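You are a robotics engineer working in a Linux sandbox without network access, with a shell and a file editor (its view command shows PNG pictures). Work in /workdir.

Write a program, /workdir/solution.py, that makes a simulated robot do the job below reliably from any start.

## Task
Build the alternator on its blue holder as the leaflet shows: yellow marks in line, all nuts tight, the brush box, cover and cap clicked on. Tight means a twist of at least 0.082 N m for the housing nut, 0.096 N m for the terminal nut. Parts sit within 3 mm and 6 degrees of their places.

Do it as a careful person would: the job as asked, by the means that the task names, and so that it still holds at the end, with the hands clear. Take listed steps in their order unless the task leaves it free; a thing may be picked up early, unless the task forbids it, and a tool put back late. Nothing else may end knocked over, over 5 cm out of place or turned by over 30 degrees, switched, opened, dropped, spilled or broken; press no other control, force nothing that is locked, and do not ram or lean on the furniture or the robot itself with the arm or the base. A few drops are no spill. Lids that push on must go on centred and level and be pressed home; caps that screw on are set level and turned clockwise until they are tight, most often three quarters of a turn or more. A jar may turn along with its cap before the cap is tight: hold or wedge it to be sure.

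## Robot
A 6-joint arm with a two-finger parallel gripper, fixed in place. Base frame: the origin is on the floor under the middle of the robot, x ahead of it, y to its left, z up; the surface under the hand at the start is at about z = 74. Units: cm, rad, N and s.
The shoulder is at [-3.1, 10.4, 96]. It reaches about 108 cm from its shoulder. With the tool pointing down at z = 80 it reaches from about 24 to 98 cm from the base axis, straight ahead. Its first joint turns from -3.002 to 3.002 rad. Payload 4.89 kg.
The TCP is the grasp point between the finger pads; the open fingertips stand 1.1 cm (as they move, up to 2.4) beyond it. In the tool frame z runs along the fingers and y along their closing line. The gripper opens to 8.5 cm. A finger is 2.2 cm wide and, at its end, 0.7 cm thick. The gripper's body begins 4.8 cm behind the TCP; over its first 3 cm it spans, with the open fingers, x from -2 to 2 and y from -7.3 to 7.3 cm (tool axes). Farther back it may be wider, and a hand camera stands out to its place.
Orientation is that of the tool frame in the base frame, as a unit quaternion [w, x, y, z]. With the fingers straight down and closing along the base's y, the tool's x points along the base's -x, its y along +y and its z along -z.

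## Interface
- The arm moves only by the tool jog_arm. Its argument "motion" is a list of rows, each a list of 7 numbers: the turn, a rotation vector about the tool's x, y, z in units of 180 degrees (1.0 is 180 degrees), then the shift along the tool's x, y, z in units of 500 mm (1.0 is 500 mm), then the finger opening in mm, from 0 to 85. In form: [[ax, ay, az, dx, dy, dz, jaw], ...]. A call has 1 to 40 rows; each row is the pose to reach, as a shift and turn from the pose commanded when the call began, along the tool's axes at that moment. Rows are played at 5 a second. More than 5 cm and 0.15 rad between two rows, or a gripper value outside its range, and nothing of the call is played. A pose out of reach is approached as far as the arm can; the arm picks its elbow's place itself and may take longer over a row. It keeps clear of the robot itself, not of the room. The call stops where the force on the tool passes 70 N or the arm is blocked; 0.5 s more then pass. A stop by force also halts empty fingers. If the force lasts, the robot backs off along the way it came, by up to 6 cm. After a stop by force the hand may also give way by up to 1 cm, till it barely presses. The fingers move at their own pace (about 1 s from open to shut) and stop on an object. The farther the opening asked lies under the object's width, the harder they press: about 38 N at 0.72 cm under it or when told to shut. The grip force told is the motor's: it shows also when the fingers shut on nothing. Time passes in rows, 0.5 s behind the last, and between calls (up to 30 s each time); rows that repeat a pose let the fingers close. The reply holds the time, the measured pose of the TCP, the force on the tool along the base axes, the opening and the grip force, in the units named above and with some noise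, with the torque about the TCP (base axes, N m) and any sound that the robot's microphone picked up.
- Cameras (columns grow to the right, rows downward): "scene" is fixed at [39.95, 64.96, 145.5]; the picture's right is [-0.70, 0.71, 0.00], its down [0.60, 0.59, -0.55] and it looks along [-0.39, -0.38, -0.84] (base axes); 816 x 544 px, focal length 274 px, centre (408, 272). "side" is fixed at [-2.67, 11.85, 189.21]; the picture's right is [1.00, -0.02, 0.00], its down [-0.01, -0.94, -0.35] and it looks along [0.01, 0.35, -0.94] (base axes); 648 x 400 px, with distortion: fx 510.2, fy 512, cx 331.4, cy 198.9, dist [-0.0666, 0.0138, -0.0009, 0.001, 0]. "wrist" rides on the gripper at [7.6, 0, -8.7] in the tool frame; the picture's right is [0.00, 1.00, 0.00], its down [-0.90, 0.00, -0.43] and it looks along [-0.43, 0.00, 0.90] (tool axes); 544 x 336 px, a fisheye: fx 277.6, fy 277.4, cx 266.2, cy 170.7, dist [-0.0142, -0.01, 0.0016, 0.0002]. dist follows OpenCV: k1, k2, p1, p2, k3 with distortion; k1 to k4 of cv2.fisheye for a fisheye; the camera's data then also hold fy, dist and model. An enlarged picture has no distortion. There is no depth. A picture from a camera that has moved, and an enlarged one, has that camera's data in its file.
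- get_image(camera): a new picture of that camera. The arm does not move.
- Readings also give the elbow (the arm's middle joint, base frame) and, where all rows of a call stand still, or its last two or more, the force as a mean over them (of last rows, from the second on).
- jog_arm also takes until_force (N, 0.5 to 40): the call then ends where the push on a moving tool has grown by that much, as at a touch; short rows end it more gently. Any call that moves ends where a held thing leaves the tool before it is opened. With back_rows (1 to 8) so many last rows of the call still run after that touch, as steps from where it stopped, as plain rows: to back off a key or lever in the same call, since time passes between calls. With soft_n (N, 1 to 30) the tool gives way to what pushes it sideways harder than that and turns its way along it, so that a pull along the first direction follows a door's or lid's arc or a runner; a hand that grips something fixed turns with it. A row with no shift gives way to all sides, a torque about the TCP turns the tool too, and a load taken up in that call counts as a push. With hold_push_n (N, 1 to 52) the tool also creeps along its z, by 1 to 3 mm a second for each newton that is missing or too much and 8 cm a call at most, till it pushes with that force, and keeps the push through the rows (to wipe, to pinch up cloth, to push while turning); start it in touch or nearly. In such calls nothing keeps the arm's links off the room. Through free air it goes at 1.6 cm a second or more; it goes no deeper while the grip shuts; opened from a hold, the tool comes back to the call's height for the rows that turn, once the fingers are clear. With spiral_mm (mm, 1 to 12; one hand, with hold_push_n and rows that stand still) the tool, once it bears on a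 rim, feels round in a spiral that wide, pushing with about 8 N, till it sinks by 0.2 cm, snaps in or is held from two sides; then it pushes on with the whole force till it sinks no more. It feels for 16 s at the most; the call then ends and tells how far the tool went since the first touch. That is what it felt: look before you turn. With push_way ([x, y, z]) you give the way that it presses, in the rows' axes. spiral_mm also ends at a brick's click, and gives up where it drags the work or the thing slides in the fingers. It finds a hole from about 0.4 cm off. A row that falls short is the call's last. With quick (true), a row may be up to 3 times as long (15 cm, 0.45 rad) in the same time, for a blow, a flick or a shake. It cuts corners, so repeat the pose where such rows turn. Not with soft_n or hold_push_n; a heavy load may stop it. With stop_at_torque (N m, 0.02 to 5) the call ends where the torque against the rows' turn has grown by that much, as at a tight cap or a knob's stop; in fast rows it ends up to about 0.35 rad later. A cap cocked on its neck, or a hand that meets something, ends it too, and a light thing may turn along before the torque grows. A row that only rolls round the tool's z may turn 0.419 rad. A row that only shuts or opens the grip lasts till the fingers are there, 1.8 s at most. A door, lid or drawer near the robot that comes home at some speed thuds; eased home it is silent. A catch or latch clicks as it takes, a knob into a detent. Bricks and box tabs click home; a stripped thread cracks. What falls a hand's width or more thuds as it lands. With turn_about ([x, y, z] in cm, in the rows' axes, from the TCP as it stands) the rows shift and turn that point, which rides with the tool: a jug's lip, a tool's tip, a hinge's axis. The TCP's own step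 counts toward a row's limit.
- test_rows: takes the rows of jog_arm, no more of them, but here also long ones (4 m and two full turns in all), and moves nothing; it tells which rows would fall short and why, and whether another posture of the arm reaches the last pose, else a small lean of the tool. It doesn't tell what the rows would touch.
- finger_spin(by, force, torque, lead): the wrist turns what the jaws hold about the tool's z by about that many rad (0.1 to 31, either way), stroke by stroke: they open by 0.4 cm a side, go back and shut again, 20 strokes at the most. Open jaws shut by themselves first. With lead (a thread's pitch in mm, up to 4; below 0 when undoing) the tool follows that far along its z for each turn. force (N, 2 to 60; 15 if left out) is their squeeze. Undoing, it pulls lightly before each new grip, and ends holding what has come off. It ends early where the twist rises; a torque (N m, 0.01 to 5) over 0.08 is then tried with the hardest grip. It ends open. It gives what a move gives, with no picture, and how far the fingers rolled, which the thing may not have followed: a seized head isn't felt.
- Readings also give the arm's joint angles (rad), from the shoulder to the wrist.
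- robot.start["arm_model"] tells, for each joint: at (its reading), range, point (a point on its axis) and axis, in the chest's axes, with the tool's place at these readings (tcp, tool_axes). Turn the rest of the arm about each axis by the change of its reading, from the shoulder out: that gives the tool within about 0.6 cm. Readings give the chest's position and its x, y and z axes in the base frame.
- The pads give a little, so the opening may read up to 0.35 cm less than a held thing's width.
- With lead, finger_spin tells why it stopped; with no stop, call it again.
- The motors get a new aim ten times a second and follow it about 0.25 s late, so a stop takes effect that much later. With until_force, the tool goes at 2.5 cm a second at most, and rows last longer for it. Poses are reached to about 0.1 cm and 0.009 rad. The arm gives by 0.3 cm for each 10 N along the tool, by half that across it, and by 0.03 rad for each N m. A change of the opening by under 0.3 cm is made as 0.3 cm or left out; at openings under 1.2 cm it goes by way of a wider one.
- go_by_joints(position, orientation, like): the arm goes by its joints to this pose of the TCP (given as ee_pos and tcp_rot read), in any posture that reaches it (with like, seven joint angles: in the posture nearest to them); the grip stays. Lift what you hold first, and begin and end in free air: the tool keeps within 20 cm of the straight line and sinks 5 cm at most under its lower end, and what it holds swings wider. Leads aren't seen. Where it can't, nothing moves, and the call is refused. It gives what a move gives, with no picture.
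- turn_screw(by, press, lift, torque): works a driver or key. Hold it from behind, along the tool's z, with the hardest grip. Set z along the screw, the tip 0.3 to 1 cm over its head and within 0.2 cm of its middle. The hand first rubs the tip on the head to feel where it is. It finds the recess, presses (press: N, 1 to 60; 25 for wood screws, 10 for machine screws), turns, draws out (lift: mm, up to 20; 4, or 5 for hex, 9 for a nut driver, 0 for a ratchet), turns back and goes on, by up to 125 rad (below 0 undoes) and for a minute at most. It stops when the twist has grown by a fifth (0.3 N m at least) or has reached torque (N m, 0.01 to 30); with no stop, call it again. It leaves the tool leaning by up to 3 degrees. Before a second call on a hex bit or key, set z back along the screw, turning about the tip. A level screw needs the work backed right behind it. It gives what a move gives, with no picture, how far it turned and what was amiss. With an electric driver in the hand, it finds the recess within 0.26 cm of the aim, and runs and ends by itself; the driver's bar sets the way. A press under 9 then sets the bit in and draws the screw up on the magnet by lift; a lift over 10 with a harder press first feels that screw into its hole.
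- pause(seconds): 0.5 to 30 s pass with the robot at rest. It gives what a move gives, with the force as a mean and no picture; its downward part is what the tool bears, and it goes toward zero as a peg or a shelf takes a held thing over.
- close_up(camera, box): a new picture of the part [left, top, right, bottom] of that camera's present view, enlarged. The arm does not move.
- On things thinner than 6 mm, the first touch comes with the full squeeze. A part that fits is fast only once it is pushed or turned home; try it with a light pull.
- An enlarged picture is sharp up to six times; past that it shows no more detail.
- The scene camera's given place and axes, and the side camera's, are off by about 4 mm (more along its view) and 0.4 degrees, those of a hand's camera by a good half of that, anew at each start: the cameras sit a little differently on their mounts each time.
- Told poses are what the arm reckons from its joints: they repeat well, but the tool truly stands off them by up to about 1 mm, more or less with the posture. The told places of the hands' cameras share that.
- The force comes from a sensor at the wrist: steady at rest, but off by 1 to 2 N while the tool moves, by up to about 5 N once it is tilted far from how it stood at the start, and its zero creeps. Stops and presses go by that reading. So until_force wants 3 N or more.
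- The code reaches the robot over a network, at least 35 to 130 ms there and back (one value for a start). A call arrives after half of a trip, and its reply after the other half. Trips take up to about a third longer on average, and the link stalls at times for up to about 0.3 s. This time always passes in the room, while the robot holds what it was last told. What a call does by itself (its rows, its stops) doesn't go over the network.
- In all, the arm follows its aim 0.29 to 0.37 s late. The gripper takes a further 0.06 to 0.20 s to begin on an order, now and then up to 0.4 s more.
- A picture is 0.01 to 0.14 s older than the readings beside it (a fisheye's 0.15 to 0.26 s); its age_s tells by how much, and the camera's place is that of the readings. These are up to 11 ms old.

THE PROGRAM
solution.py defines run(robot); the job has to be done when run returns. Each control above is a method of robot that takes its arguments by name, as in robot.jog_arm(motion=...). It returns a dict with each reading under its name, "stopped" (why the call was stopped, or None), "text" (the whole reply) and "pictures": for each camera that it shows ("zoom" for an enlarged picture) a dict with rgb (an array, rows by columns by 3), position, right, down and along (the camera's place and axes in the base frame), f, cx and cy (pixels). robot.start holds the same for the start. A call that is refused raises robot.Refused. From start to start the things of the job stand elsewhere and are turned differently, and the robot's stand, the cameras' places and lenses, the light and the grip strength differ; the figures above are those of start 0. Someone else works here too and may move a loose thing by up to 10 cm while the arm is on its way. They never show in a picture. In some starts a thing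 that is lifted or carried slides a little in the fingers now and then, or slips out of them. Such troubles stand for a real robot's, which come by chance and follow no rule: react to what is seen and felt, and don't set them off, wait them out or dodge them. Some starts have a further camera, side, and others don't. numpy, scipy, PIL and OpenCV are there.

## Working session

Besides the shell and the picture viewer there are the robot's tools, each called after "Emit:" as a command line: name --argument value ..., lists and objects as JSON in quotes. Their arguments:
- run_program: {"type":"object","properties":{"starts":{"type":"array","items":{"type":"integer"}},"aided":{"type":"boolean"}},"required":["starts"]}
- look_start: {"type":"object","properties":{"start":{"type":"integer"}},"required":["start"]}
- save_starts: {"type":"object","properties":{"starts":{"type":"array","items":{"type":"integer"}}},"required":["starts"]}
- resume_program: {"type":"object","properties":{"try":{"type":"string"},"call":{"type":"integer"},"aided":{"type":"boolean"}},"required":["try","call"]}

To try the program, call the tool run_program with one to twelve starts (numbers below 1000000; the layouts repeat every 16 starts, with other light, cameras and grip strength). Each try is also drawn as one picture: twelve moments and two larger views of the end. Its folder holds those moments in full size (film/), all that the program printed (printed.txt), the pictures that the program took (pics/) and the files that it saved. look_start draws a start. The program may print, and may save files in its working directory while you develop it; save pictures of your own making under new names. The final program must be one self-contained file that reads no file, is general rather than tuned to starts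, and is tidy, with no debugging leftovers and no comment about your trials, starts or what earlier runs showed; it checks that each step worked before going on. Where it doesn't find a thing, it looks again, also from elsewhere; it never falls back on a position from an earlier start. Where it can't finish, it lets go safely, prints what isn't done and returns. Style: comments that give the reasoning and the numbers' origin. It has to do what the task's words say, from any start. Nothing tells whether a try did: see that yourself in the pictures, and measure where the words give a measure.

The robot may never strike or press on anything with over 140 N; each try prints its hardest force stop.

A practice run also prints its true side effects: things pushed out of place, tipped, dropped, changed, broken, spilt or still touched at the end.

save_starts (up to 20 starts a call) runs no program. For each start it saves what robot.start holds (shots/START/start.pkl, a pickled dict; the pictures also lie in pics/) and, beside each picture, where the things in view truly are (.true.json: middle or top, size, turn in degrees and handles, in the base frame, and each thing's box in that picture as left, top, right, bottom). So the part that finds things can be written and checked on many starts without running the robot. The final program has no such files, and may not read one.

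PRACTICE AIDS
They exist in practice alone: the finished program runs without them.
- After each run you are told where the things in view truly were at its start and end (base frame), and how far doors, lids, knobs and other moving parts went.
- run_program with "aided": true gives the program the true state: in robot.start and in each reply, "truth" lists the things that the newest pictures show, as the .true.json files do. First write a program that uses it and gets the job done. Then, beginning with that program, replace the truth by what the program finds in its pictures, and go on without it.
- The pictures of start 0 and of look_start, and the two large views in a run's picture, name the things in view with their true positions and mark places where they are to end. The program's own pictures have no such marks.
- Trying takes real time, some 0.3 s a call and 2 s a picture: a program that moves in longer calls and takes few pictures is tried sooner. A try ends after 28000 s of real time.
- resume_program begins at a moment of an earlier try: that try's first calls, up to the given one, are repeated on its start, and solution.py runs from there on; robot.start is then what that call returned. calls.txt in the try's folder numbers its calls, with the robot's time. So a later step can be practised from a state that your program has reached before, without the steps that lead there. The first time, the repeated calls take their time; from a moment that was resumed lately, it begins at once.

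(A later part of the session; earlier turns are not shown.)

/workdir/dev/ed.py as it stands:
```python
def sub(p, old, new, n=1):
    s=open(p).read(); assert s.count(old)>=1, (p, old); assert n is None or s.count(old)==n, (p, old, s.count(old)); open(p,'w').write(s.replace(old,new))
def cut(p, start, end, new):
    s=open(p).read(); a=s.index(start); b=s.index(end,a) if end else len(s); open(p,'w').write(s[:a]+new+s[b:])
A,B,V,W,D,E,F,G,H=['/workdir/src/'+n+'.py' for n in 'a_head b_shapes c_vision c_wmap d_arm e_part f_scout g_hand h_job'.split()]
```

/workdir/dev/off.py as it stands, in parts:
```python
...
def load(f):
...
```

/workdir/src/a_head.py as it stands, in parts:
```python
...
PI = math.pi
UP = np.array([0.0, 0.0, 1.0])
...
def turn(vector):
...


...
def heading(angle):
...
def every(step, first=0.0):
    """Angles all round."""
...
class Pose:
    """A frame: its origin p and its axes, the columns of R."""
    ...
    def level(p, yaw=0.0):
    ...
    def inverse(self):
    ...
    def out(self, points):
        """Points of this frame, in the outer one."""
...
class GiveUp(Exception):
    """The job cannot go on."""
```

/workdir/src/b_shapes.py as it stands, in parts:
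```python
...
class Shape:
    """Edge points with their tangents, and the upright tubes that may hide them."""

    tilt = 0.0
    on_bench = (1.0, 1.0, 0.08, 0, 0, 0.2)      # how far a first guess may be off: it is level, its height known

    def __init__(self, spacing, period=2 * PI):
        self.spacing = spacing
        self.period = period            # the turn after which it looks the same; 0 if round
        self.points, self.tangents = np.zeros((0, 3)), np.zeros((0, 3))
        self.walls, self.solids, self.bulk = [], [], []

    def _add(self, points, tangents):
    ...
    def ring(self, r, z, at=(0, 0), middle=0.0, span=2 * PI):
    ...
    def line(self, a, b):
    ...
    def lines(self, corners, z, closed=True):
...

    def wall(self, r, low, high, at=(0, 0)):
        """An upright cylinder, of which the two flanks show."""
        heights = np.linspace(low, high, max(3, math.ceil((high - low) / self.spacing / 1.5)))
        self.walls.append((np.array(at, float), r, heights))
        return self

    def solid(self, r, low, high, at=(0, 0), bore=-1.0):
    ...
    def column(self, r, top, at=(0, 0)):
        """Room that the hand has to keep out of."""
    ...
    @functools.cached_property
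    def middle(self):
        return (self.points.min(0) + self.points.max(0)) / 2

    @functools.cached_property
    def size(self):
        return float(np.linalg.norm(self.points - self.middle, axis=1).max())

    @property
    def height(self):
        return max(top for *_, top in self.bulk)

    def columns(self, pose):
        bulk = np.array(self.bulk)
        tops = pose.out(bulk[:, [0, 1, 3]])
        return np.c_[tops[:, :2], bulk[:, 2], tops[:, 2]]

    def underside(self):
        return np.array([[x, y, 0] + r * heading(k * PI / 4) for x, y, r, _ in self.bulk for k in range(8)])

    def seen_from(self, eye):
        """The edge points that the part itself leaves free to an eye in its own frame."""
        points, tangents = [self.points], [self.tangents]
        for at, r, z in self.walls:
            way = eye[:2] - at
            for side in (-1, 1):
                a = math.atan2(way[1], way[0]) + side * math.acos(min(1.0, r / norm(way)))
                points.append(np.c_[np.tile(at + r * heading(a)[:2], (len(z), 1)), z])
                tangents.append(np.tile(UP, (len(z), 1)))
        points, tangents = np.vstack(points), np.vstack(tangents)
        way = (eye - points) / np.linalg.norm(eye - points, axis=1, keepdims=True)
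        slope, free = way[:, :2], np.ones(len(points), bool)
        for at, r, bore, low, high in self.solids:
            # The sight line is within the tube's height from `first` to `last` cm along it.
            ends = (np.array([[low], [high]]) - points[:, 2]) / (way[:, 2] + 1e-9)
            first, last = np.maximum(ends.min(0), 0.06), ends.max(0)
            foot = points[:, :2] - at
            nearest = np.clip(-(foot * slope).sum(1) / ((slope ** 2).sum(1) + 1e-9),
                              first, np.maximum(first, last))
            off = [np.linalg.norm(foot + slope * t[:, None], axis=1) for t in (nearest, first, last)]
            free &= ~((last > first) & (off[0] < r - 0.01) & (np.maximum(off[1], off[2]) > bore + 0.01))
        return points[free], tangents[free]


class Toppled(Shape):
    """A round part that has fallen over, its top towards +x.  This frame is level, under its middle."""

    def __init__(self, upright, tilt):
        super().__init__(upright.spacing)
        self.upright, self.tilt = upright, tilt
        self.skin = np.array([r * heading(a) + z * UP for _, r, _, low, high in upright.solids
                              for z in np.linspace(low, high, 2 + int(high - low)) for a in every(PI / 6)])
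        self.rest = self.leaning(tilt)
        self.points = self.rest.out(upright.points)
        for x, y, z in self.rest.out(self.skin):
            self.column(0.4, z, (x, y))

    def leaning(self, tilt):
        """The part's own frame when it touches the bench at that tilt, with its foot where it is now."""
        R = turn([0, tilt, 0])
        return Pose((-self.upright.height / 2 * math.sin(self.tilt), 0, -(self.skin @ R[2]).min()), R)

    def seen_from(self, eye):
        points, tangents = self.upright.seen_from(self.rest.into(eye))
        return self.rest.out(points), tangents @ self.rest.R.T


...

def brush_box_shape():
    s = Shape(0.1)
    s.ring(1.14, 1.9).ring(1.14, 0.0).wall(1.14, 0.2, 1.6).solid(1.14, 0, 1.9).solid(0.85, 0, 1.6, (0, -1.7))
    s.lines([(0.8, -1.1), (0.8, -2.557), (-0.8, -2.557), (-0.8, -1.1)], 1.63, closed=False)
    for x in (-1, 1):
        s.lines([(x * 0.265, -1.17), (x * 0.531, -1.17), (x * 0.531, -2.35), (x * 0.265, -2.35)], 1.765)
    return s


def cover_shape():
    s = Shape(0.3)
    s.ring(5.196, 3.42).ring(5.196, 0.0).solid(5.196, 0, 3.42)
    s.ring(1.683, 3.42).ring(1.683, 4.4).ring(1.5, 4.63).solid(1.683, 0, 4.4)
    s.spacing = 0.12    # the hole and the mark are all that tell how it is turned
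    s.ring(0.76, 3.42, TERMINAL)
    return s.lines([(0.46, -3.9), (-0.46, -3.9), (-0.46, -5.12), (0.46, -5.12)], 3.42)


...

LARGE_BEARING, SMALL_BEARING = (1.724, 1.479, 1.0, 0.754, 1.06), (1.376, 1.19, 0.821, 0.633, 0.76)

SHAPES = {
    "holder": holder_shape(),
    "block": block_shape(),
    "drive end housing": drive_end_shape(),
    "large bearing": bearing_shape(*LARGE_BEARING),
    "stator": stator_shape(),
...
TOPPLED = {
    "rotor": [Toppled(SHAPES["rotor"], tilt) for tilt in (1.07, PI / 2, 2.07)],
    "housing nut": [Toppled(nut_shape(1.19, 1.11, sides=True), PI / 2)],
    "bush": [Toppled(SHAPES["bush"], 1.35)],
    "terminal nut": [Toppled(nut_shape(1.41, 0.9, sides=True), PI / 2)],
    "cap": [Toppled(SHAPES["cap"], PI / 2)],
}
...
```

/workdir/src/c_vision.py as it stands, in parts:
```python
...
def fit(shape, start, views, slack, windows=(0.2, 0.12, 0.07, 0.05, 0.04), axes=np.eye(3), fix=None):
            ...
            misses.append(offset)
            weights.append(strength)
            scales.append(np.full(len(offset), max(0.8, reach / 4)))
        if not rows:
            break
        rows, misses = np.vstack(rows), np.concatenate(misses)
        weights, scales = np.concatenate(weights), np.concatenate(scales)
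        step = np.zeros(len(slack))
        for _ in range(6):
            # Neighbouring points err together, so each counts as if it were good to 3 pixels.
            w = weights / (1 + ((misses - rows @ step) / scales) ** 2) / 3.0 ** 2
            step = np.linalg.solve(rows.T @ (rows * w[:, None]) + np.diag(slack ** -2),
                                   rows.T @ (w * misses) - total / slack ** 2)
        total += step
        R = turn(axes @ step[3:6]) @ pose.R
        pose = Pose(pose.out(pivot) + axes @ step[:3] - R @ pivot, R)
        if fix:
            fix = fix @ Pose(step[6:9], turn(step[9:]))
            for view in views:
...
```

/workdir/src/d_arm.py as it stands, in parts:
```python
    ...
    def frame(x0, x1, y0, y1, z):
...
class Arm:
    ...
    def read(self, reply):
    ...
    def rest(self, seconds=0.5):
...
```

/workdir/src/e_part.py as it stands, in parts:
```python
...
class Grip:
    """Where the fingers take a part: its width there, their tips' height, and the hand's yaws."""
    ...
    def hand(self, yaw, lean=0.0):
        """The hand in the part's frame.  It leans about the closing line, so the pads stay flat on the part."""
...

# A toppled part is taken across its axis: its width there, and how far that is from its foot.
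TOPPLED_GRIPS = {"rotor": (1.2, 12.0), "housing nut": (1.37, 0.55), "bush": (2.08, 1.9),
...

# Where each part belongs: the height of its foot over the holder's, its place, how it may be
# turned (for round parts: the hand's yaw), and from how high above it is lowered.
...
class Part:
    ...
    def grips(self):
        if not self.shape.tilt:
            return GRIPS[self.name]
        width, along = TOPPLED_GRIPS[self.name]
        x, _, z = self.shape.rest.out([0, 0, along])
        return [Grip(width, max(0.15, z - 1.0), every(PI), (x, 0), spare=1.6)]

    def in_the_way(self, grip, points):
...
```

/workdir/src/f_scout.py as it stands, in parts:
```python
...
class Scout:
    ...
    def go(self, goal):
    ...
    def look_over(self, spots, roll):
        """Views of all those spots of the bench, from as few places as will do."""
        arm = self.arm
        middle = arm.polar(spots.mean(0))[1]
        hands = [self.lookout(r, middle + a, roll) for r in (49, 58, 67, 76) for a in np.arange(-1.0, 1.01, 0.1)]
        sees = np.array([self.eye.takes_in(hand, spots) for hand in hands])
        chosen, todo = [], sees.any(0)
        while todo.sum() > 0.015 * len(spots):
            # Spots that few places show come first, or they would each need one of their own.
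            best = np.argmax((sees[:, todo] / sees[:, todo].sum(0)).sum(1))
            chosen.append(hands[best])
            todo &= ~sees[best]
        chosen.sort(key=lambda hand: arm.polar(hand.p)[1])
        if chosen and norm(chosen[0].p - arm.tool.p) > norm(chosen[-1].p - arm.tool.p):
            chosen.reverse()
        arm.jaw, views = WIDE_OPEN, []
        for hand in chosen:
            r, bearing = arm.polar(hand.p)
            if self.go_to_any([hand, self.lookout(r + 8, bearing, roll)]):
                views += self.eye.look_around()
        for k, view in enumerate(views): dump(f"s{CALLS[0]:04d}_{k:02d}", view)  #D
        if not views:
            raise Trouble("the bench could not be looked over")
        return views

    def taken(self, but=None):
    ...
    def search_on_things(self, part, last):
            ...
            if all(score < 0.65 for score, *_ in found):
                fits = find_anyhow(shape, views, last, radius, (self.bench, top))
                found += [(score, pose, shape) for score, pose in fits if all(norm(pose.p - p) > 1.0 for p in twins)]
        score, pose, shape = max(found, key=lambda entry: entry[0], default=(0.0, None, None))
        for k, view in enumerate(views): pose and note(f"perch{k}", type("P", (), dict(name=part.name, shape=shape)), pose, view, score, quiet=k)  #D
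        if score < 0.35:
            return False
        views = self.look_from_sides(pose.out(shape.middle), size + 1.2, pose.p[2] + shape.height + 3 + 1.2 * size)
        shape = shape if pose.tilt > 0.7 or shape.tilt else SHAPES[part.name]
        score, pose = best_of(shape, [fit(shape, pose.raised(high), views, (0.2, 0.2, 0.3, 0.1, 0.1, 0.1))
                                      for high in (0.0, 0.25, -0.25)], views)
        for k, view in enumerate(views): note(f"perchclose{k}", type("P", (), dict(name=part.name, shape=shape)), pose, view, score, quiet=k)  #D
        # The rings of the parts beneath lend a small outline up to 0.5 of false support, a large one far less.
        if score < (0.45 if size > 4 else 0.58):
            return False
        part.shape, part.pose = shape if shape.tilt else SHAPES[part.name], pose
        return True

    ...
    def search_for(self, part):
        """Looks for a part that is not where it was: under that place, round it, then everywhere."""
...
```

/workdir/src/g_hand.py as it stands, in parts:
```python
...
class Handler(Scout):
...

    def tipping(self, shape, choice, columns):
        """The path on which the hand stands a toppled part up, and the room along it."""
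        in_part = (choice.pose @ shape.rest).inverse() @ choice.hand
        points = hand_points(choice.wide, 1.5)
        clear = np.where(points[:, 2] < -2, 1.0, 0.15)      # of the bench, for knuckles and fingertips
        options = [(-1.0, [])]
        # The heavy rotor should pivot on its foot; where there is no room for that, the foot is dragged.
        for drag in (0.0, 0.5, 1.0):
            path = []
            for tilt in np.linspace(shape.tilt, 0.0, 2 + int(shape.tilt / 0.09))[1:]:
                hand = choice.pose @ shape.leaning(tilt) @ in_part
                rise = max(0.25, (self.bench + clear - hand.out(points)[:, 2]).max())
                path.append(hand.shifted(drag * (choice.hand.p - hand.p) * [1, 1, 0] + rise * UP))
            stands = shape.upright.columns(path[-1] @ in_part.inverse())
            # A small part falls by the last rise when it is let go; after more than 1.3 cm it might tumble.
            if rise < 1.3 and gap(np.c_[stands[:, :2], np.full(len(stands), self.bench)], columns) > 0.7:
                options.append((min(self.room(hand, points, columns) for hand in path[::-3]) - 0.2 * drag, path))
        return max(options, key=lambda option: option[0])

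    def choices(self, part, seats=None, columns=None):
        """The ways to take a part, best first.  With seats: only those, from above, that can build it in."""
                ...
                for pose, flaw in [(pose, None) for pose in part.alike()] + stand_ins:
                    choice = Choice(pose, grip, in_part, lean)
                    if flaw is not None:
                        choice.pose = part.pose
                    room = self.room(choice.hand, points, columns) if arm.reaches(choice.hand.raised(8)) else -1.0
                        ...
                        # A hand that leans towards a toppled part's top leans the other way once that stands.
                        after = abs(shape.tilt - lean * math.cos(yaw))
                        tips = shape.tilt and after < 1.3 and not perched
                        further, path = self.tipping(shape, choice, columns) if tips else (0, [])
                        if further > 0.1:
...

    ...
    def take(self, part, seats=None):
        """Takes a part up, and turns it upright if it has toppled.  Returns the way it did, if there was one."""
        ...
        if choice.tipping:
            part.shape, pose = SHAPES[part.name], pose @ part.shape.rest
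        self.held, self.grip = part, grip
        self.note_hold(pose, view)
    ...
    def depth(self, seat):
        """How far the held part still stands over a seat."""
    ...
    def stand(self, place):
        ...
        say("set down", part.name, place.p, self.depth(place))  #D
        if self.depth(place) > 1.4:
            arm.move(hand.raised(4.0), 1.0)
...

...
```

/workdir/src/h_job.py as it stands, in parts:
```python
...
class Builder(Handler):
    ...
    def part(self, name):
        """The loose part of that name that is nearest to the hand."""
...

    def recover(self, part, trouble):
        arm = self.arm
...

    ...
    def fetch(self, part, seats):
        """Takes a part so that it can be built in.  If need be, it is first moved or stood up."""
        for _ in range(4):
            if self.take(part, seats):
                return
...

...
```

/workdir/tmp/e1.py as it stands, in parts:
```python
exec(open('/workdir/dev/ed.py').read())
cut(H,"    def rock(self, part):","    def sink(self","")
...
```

View /workdir/tmp/s.png

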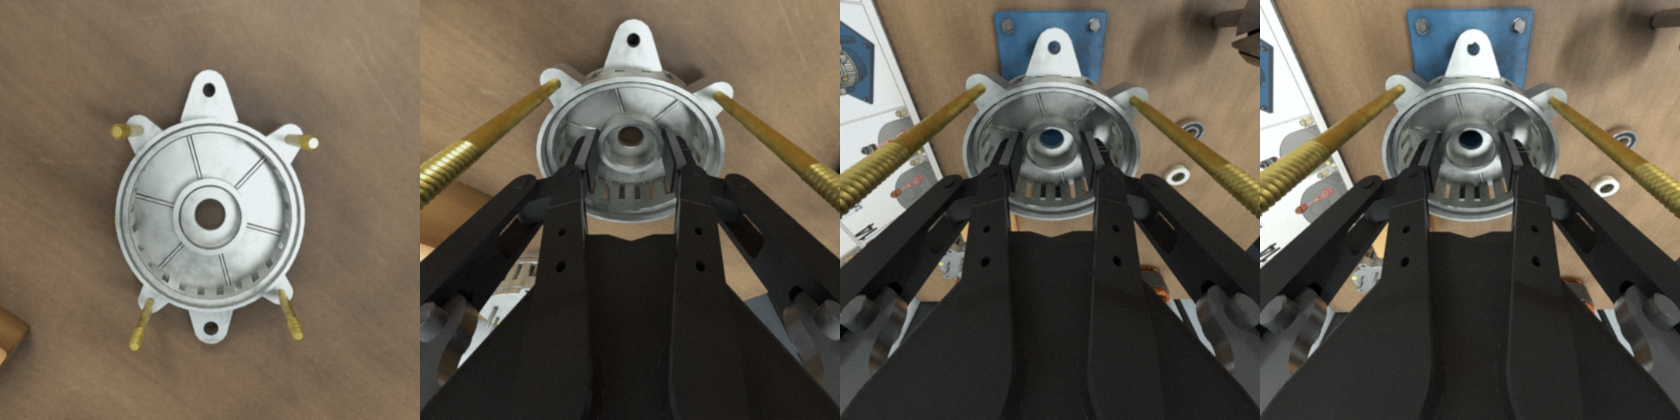

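```bash
cd /workdir; cp -r src old/src_1215; python3 - <<'E'
exec(open('dev/ed.py').read())
cut(H,'''        for _ in range(6):
            try:
                if not part.pose:''','''    def recover(''','''        last = None
        for _ in range(7):
            try:
                if last:
                    self.recover(part, last)
                if not part.pose:
                    self.search_for(part)
                return step()
            except Trouble as trouble:
                print(f"Trying again: {trouble}.")
                last = trouble
        raise GiveUp(f"the {part.name} would not go in")

''')
sub(H,'''        for _ in range(4):
            if self.take(part, seats):''','''        for _ in range(6):
            if self.take(part, seats):''')
sub(F,'''        shape = shape if pose.tilt > 0.7 or shape.tilt else SHAPES[part.name]
''','''        if not views:
            return False
        shape = shape if pose.tilt > 0.7 or shape.tilt else SHAPES[part.name]
''')
sub(B,'''    tilt = 0.0
    on_bench''','''    tilt, rest = 0.0, Pose()                    # it stands upright, so this is the part's own frame
    on_bench''')
cut(B,'class Toppled(Shape):','    def seen_from(self, eye):\n        points, tangents = self.upright','''class Toppled(Shape):
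    """A part that was spun about its axis, then tilted with its top towards +x.  This frame is level, under it."""

    def __init__(self, upright, tilt, spin=0.0):
        super().__init__(upright.spacing, upright.period if tilt == PI else 2 * PI)
        self.upright, self.tilt, self.spin = upright, tilt, spin
        self.skin = np.array([[*at, z] + r * heading(a) for at, r, _, low, high in upright.solids
                              for z in np.linspace(low, high, 2 + int(high - low)) for a in every(PI / 6)])
        self.rest = self.leaning(tilt)
        self.points = self.rest.out(upright.points)
        for x, y, z in self.rest.out(self.skin):
            self.column(0.4, z, (x, y))
        # So near the bench the hand can swing by a quarter turn only: what is upside down first goes on its side.
        self.halfway = Toppled(upright, PI / 2, spin) if tilt == PI else None

    def leaning(self, tilt):
        """The part's own frame when it touches the bench at that tilt, with its foot where it is now."""
        R = turn([0, tilt, 0]) @ turn(self.spin * UP)
        return Pose((-self.upright.height / 2 * math.sin(self.tilt), 0, -(self.skin @ R[2]).min()), R)

''')
sub(B,'''def brush_box_shape():''','''def fallen_regulator(tilt):
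    s = Shape(0.1, PI).solid(0.695, 0, 1.94)
    for x in (-1.0, 1.0):
        s.solid(0.69, 0.01, 0.89, (x, 0))
    if tilt == PI:
        s.lines([(1.7, 0.695), (-1.7, 0.695), (-1.7, -0.695), (1.7, -0.695)], 0.0)
        s.ring(0.238, 0.0, (1.1, 0)).ring(0.238, 0.0, (-1.1, 0))
    else:
        s.frame([(1.7, 0.695, 0), (-1.7, 0.695, 0), (-1.7, 0.695, 0.895), (1.7, 0.695, 0.895)])
    return Toppled(s, tilt, PI / 2)


def brush_box_shape():''')
sub(B,'''def cover_shape():''','''def fallen_brush_box(tilt, side=1):
    s = Shape(0.1).ring(1.14, 0.0).solid(1.14, 0, 1.9).solid(0.8, 0, 1.6, (0, -1.7))
    if tilt == PI:
        s.lines([(0.8, -0.9), (0.8, -2.557), (-0.8, -2.557), (-0.8, -0.9)], 0.0, closed=False)
        return Toppled(s, tilt)
    x = -0.8 * side
    s.ring(1.14, 1.9).wall(1.14, 0.2, 1.7).frame([(x, -0.85, 0), (x, -2.557, 0), (x, -2.557, 1.63), (x, -0.85, 1.63)])
    return Toppled(s, tilt, PI / 2 - side * (PI / 2 - 0.135))


def cover_shape():''')
sub(B,'''    def wall(self, r''','''    def frame(self, corners):
        for a, b in zip(corners, corners[1:] + corners[:1]):
            self.line(a, b)
        return self

    def wall(self, r''')
sub(B,'''LARGE_BEARING, SMALL''','''def fallen_sleeve(tilt):
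    s = Shape(0.12, 0).ring(1.642, 0.0).ring(1.42, 0.0).ring(1.642, 0.85)
    if tilt == PI:
        return Toppled(s.ring(0.979, 0.7).solid(1.642, 0, 0.85, bore=1.42), tilt)
    return Toppled(s.ring(0.979, 0.85).wall(1.642, 0.1, 0.75).solid(1.642, 0, 0.85), tilt)


LARGE_BEARING, SMALL''')
sub(B,'''    "bush": [Toppled(SHAPES["bush"], 1.35)],
''','''    "sleeve": [fallen_sleeve(PI / 2), fallen_sleeve(PI)],
    "regulator": [fallen_regulator(PI / 2), fallen_regulator(PI)],
    "brush box": [fallen_brush_box(PI / 2), fallen_brush_box(PI / 2, -1), fallen_brush_box(PI)],
    "bush": [Toppled(SHAPES["bush"], 1.35), Toppled(SHAPES["bush"], PI)],
''')
sub(B,'[Toppled(SHAPES["cap"], PI / 2)]','[Toppled(SHAPES["cap"], PI / 2), Toppled(SHAPES["cap"], PI)]')
cut(E,'# A toppled part is taken across','# Where each part belongs','''# A toppled part is taken across its axis: its width there, and that point in its own frame.
TOPPLED_GRIPS = {"rotor": (1.2, (0, 0, 12.0)), "sleeve": (3.3, (0, 0, 0.42)), "housing nut": (1.37, (0, 0, 0.55)),
                 "regulator": (3.4, (0, 0, 0.45)), "brush box": (3.7, (0, -0.71, 0.85)), "bush": (2.08, (0, 0, 1.9)),
                 "terminal nut": (1.63, (0, 0, 0.45)), "cap": (1.49, (0, 0, 0.8))}

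''')
sub(E,'''        width, along = TOPPLED_GRIPS[self.name]
        x, _, z = self.shape.rest.out([0, 0, along])
        return [Grip(width, max(0.15, z - 1.0), every(PI), (x, 0), spare=1.6)]
''','''        width, point = TOPPLED_GRIPS[self.name]
        x, y, z = self.shape.rest.out(point)
        return [Grip(width, max(0.15, z - 1.0), every(PI), (x, y), spare=1.6)]

    def tipped(self):
        """Its shape once the hand has tipped it towards upright."""
        return self.shape.tilt and self.shape.halfway or SHAPES[self.name]
''')
sub(G,'''    def tipping(self, shape, choice, columns):
        """The path on which the hand stands a toppled part up, and the room along it."""
''','''    def tipping(self, part, choice, columns):
        """The path on which the hand stands a toppled part up, and the room along it."""
        shape, then = part.shape, part.tipped()
''')
sub(G,'np.linspace(shape.tilt, 0.0, 2 + int(shape.tilt / 0.09))','np.linspace(shape.tilt, then.tilt, 2 + int((shape.tilt - then.tilt) / 0.09))')
sub(G,'stands = shape.upright.columns(path[-1] @ in_part.inverse())','stands = then.columns(path[-1] @ (then.rest @ in_part).inverse())')
sub(G,'if rise < 1.3 and','if rise < then.fall and')
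sub(G,'''            # A small part falls by the last rise when it is let go; after more than 1.3 cm it might tumble.
''','''            # A small part falls by the last rise when it is let go.
''')
sub(B,'''    def columns(self, pose):''','''    @property
    def fall(self):
        """How far it may fall without tumbling: a wide, flat part farther than others."""
        return 2.0 if self.size > max(1.5, 0.8 * self.height) else 1.3

    def columns(self, pose):''')
sub(G,'after = abs(shape.tilt - lean * math.cos(yaw))','after = abs(shape.tilt - part.tipped().tilt - lean * math.cos(yaw))')
sub(G,'self.tipping(shape, choice, columns)','self.tipping(part, choice, columns)')
sub(G,'''            part.shape, pose = SHAPES[part.name], pose @ part.shape.rest
''','''            part.shape, pose = part.tipped(), pose @ part.shape.rest @ part.tipped().rest.inverse()
''')
sub(G,'if self.depth(place) > 1.4:','if self.depth(place) > part.shape.fall + 0.1:')
E
cat > tmp/f1.py <<'E'
exec(open('/workdir/dev/off.py').read())
class R: 
    start={"tcp_rot":[0,0,1,0],"ee_pos":[50,30,100],"grip_width":8.5,"ft_force":[0,0,0],"wrist_torque":[0,0,0],"stopped":None,"chest position":[0,0,96],"arm_model":{"point":[[6,0,0]]}}
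R.start=pickle.load(open('/workdir/shots/0/start.pkl','rb'))
w=Handler(R); w.others=np.array([[0,0,1,74.]])
for name in TOPPLED:
  for shape in TOPPLED[name]:
    p=Part(name,Pose.level([55,20,74],0.4)); p.shape=shape; t=time.time()
    cs=w.choices(p); c=cs[0]
    if c.tipping:
        own=c.tipping[-1]@c.hand.inverse()@c.pose@shape.rest@p.tipped().rest.inverse()
        print(name,round(shape.tilt,2),len(cs),sum(bool(c.tipping) for c in cs),'lean',c.lean,'end lean',round(math.acos(-c.tipping[-1].R[2,2]),2),'fall',round(own.p[2]-74,2),p.tipped().fall,round(own.tilt,2),round(time.time()-t,1))
    else: print(name,shape.tilt,len(cs),'NO tipping')
E
python3 tmp/f1.py; grep -h "look sleeve" runs/038_start59/printed.txt | cut -c1-100
```

```text
rotor 1.07 10 7 lean 0.6 end lean 0.47 fall 0.15 1.3 0.0 0.0
rotor 1.57 7 4 lean 0.8 end lean 0.77 fall 0.15 1.3 0.0 0.0
rotor 2.07 4 2 lean 0.95 end lean 1.12 fall 0.15 1.3 0.0 0.0
housing nut 1.57 12 2 lean 0.8 end lean 0.77 fall 0.83 1.3 0.0 0.0
sleeve 1.57 12 2 lean 0.8 end lean 0.77 fall 1.04 2.0 0.0 0.0
sleeve 3.14 386 63 lean 0.8 end lean 0.77 fall 0.25 1.3 0.0 0.8
regulator 1.57 12 2 lean 0.8 end lean 0.77 fall 1.01 2.0 0.0 0.0
regulator 3.14 24 3 lean 0.8 end lean 0.77 fall 0.77 2.0 0.0 0.1
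brush box 1.57 14 2 lean 0.8 end lean 0.77 fall 0.64 2.0 0.0 0.0
brush box 1.57 10 2 lean 0.8 end lean 0.77 fall 0.64 2.0 0.0 0.0
brush box 3.14 13 2 lean 0.8 end lean 0.77 fall 0.35 2.0 0.0 0.0
bush 1.35 12 3 lean 0.6 end lean 0.75 fall 0.25 1.3 0.0 0.0
bush 3.14 388 63 lean 0.8 end lean 0.77 fall 0.35 1.3 0.0 0.8
terminal nut 1.57 12 2 lean 0.8 end lean 0.77 fall 0.93 1.3 0.0 0.0
cap 1.57 12 2 lean 0.8 end lean 0.77 fall 0.58 1.3 0.0 0.0
cap 3.14 388 63 lean 0.8 end lean 0.77 fall 0.64 1.3 0.0 0.8
[212 340s] look sleeve [38.714 -3.786 73.992] 0.0 tilt 0.000 sup 1.00 
[255 423s] look sleeve [38.424 -4.528 74.005] -0.0 tilt 0.000 sup 0.74 
[285 476s] look sleeve [48.514  4.626 73.977] -0.0 tilt 0.000 sup 0.77 
[315 529s] look sleeve [48.568  4.611 73.975] 0.0 tilt 0.000 sup 0.77 
[345 581s] look sleeve [48.548  4.623 73.986] 0.0 tilt 0.000 sup 0.77 
[375 634s] look sleeve [48.481  4.604 73.964] 0.0 tilt 0.000 sup 0.77 
```

```bash
cd /workdir && ls && wc -l src/*.py && diff -r src old/src_1215 | head -400
```

```text
__pycache__
dev
old
pics
runs
shots
solution.py
src
start0
tmp
    96 src/a_head.py
   359 src/b_shapes.py
   241 src/c_vision.py
   226 src/c_wmap.py
   315 src/d_arm.py
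   119 src/e_part.py
   260 src/f_scout.py
   280 src/g_hand.py
   404 src/h_job.py
  2300 total
diff -r src/b_shapes.py old/src_1215/b_shapes.py
8c8
<     tilt, rest = 0.0, Pose()                    # it stands upright, so this is the part's own frame
---
>     tilt = 0.0
38,42d37
<     def frame(self, corners):
<         for a, b in zip(corners, corners[1:] + corners[:1]):
<             self.line(a, b)
<         return self
< 
75,79d69
<     @property
<     def fall(self):
<         """How far it may fall without tumbling: a wide, flat part farther than others."""
<         return 2.0 if self.size > max(1.5, 0.8 * self.height) else 1.3
< 
113c103
<     """A part that was spun about its axis, then tilted with its top towards +x.  This frame is level, under it."""
---
>     """A round part that has fallen over, its top towards +x.  This frame is level, under its middle."""
115,118c105,108
<     def __init__(self, upright, tilt, spin=0.0):
<         super().__init__(upright.spacing, upright.period if tilt == PI else 2 * PI)
<         self.upright, self.tilt, self.spin = upright, tilt, spin
<         self.skin = np.array([[*at, z] + r * heading(a) for at, r, _, low, high in upright.solids
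---
>     def __init__(self, upright, tilt):
>         super().__init__(upright.spacing)
>         self.upright, self.tilt = upright, tilt
>         self.skin = np.array([r * heading(a) + z * UP for _, r, _, low, high in upright.solids
124,125d113
<         # So near the bench the hand can swing by a quarter turn only: what is upside down first goes on its side.
<         self.halfway = Toppled(upright, PI / 2, spin) if tilt == PI else None
129c117
<         R = turn([0, tilt, 0]) @ turn(self.spin * UP)
---
>         R = turn([0, tilt, 0])
217,228d204
< def fallen_regulator(tilt):
<     s = Shape(0.1, PI).solid(0.695, 0, 1.94)
<     for x in (-1.0, 1.0):
<         s.solid(0.69, 0.01, 0.89, (x, 0))
<     if tilt == PI:
<         s.lines([(1.7, 0.695), (-1.7, 0.695), (-1.7, -0.695), (1.7, -0.695)], 0.0)
<         s.ring(0.238, 0.0, (1.1, 0)).ring(0.238, 0.0, (-1.1, 0))
<     else:
<         s.frame([(1.7, 0.695, 0), (-1.7, 0.695, 0), (-1.7, 0.695, 0.895), (1.7, 0.695, 0.895)])
<     return Toppled(s, tilt, PI / 2)
< 
< 
238,247d213
< def fallen_brush_box(tilt, side=1):
<     s = Shape(0.1).ring(1.14, 0.0).solid(1.14, 0, 1.9).solid(0.8, 0, 1.6, (0, -1.7))
<     if tilt == PI:
<         s.lines([(0.8, -0.9), (0.8, -2.557), (-0.8, -2.557), (-0.8, -0.9)], 0.0, closed=False)
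<         return Toppled(s, tilt)
<     x = -0.8 * side
<     s.ring(1.14, 1.9).wall(1.14, 0.2, 1.7).frame([(x, -0.85, 0), (x, -2.557, 0), (x, -2.557, 1.63), (x, -0.85, 1.63)])
<     return Toppled(s, tilt, PI / 2 - side * (PI / 2 - 0.135))
< 
< 
310,316d275
< def fallen_sleeve(tilt):
<     s = Shape(0.12, 0).ring(1.642, 0.0).ring(1.42, 0.0).ring(1.642, 0.85)
<     if tilt == PI:
<         return Toppled(s.ring(0.979, 0.7).solid(1.642, 0, 0.85, bore=1.42), tilt)
<     return Toppled(s.ring(0.979, 0.85).wall(1.642, 0.1, 0.75).solid(1.642, 0, 0.85), tilt)
< 
< 
343,346c302
<     "sleeve": [fallen_sleeve(PI / 2), fallen_sleeve(PI)],
<     "regulator": [fallen_regulator(PI / 2), fallen_regulator(PI)],
<     "brush box": [fallen_brush_box(PI / 2), fallen_brush_box(PI / 2, -1), fallen_brush_box(PI)],
<     "bush": [Toppled(SHAPES["bush"], 1.35), Toppled(SHAPES["bush"], PI)],
---
>     "bush": [Toppled(SHAPES["bush"], 1.35)],
348c304
<     "cap": [Toppled(SHAPES["cap"], PI / 2), Toppled(SHAPES["cap"], PI)],
---
>     "cap": [Toppled(SHAPES["cap"], PI / 2)],
diff -r src/e_part.py old/src_1215/e_part.py
44,47c44,46
< # A toppled part is taken across its axis: its width there, and that point in its own frame.
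< TOPPLED_GRIPS = {"rotor": (1.2, (0, 0, 12.0)), "sleeve": (3.3, (0, 0, 0.42)), "housing nut": (1.37, (0, 0, 0.55)),
<                  "regulator": (3.4, (0, 0, 0.45)), "brush box": (3.7, (0, -0.71, 0.85)), "bush": (2.08, (0, 0, 1.9)),
<                  "terminal nut": (1.63, (0, 0, 0.45)), "cap": (1.49, (0, 0, 0.8))}
---
> # A toppled part is taken across its axis: its width there, and how far that is from its foot.
> TOPPLED_GRIPS = {"rotor": (1.2, 12.0), "housing nut": (1.37, 0.55), "bush": (2.08, 1.9),
>                  "terminal nut": (1.63, 0.45), "cap": (1.49, 0.8)}
81,87c80,82
<         width, point = TOPPLED_GRIPS[self.name]
<         x, y, z = self.shape.rest.out(point)
<         return [Grip(width, max(0.15, z - 1.0), every(PI), (x, y), spare=1.6)]
< 
<     def tipped(self):
<         """Its shape once the hand has tipped it towards upright."""
<         return self.shape.tilt and self.shape.halfway or SHAPES[self.name]
---
>         width, along = TOPPLED_GRIPS[self.name]
>         x, _, z = self.shape.rest.out([0, 0, along])
>         return [Grip(width, max(0.15, z - 1.0), every(PI), (x, 0), spare=1.6)]
diff -r src/f_scout.py old/src_1215/f_scout.py
182,183d181
<         if not views:
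<             return False
diff -r src/g_hand.py old/src_1215/g_hand.py
44c44
<     def tipping(self, part, choice, columns):
---
>     def tipping(self, shape, choice, columns):
46d45
<         shape, then = part.shape, part.tipped()
54c53
<             for tilt in np.linspace(shape.tilt, then.tilt, 2 + int((shape.tilt - then.tilt) / 0.09))[1:]:
---
>             for tilt in np.linspace(shape.tilt, 0.0, 2 + int(shape.tilt / 0.09))[1:]:
58,60c57,59
<             stands = then.columns(path[-1] @ (then.rest @ in_part).inverse())
<             # A small part falls by the last rise when it is let go.
<             if rise < then.fall and gap(np.c_[stands[:, :2], np.full(len(stands), self.bench)], columns) > 0.7:
---
>             stands = shape.upright.columns(path[-1] @ in_part.inverse())
>             # A small part falls by the last rise when it is let go; after more than 1.3 cm it might tumble.
>             if rise < 1.3 and gap(np.c_[stands[:, :2], np.full(len(stands), self.bench)], columns) > 0.7:
92c91
<                         after = abs(shape.tilt - part.tipped().tilt - lean * math.cos(yaw))
---
>                         after = abs(shape.tilt - lean * math.cos(yaw))
94c93
<                         further, path = self.tipping(part, choice, columns) if tips else (0, [])
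---
>                         further, path = self.tipping(shape, choice, columns) if tips else (0, [])
169c168
<             part.shape, pose = part.tipped(), pose @ part.shape.rest @ part.tipped().rest.inverse()
---
>             part.shape, pose = SHAPES[part.name], pose @ part.shape.rest
246c245
<         if self.depth(place) > part.shape.fall + 0.1:
---
>         if self.depth(place) > 1.4:
diff -r src/h_job.py old/src_1215/h_job.py
64,65c64
<         last = None
<         for _ in range(7):
---
>         for _ in range(6):
67,68d65
<                 if last:
<                     self.recover(part, last)
74c71
<                 last = trouble
---
>                 self.recover(part, trouble)
102c99
<         for _ in range(6):
---
>         for _ in range(4):
```

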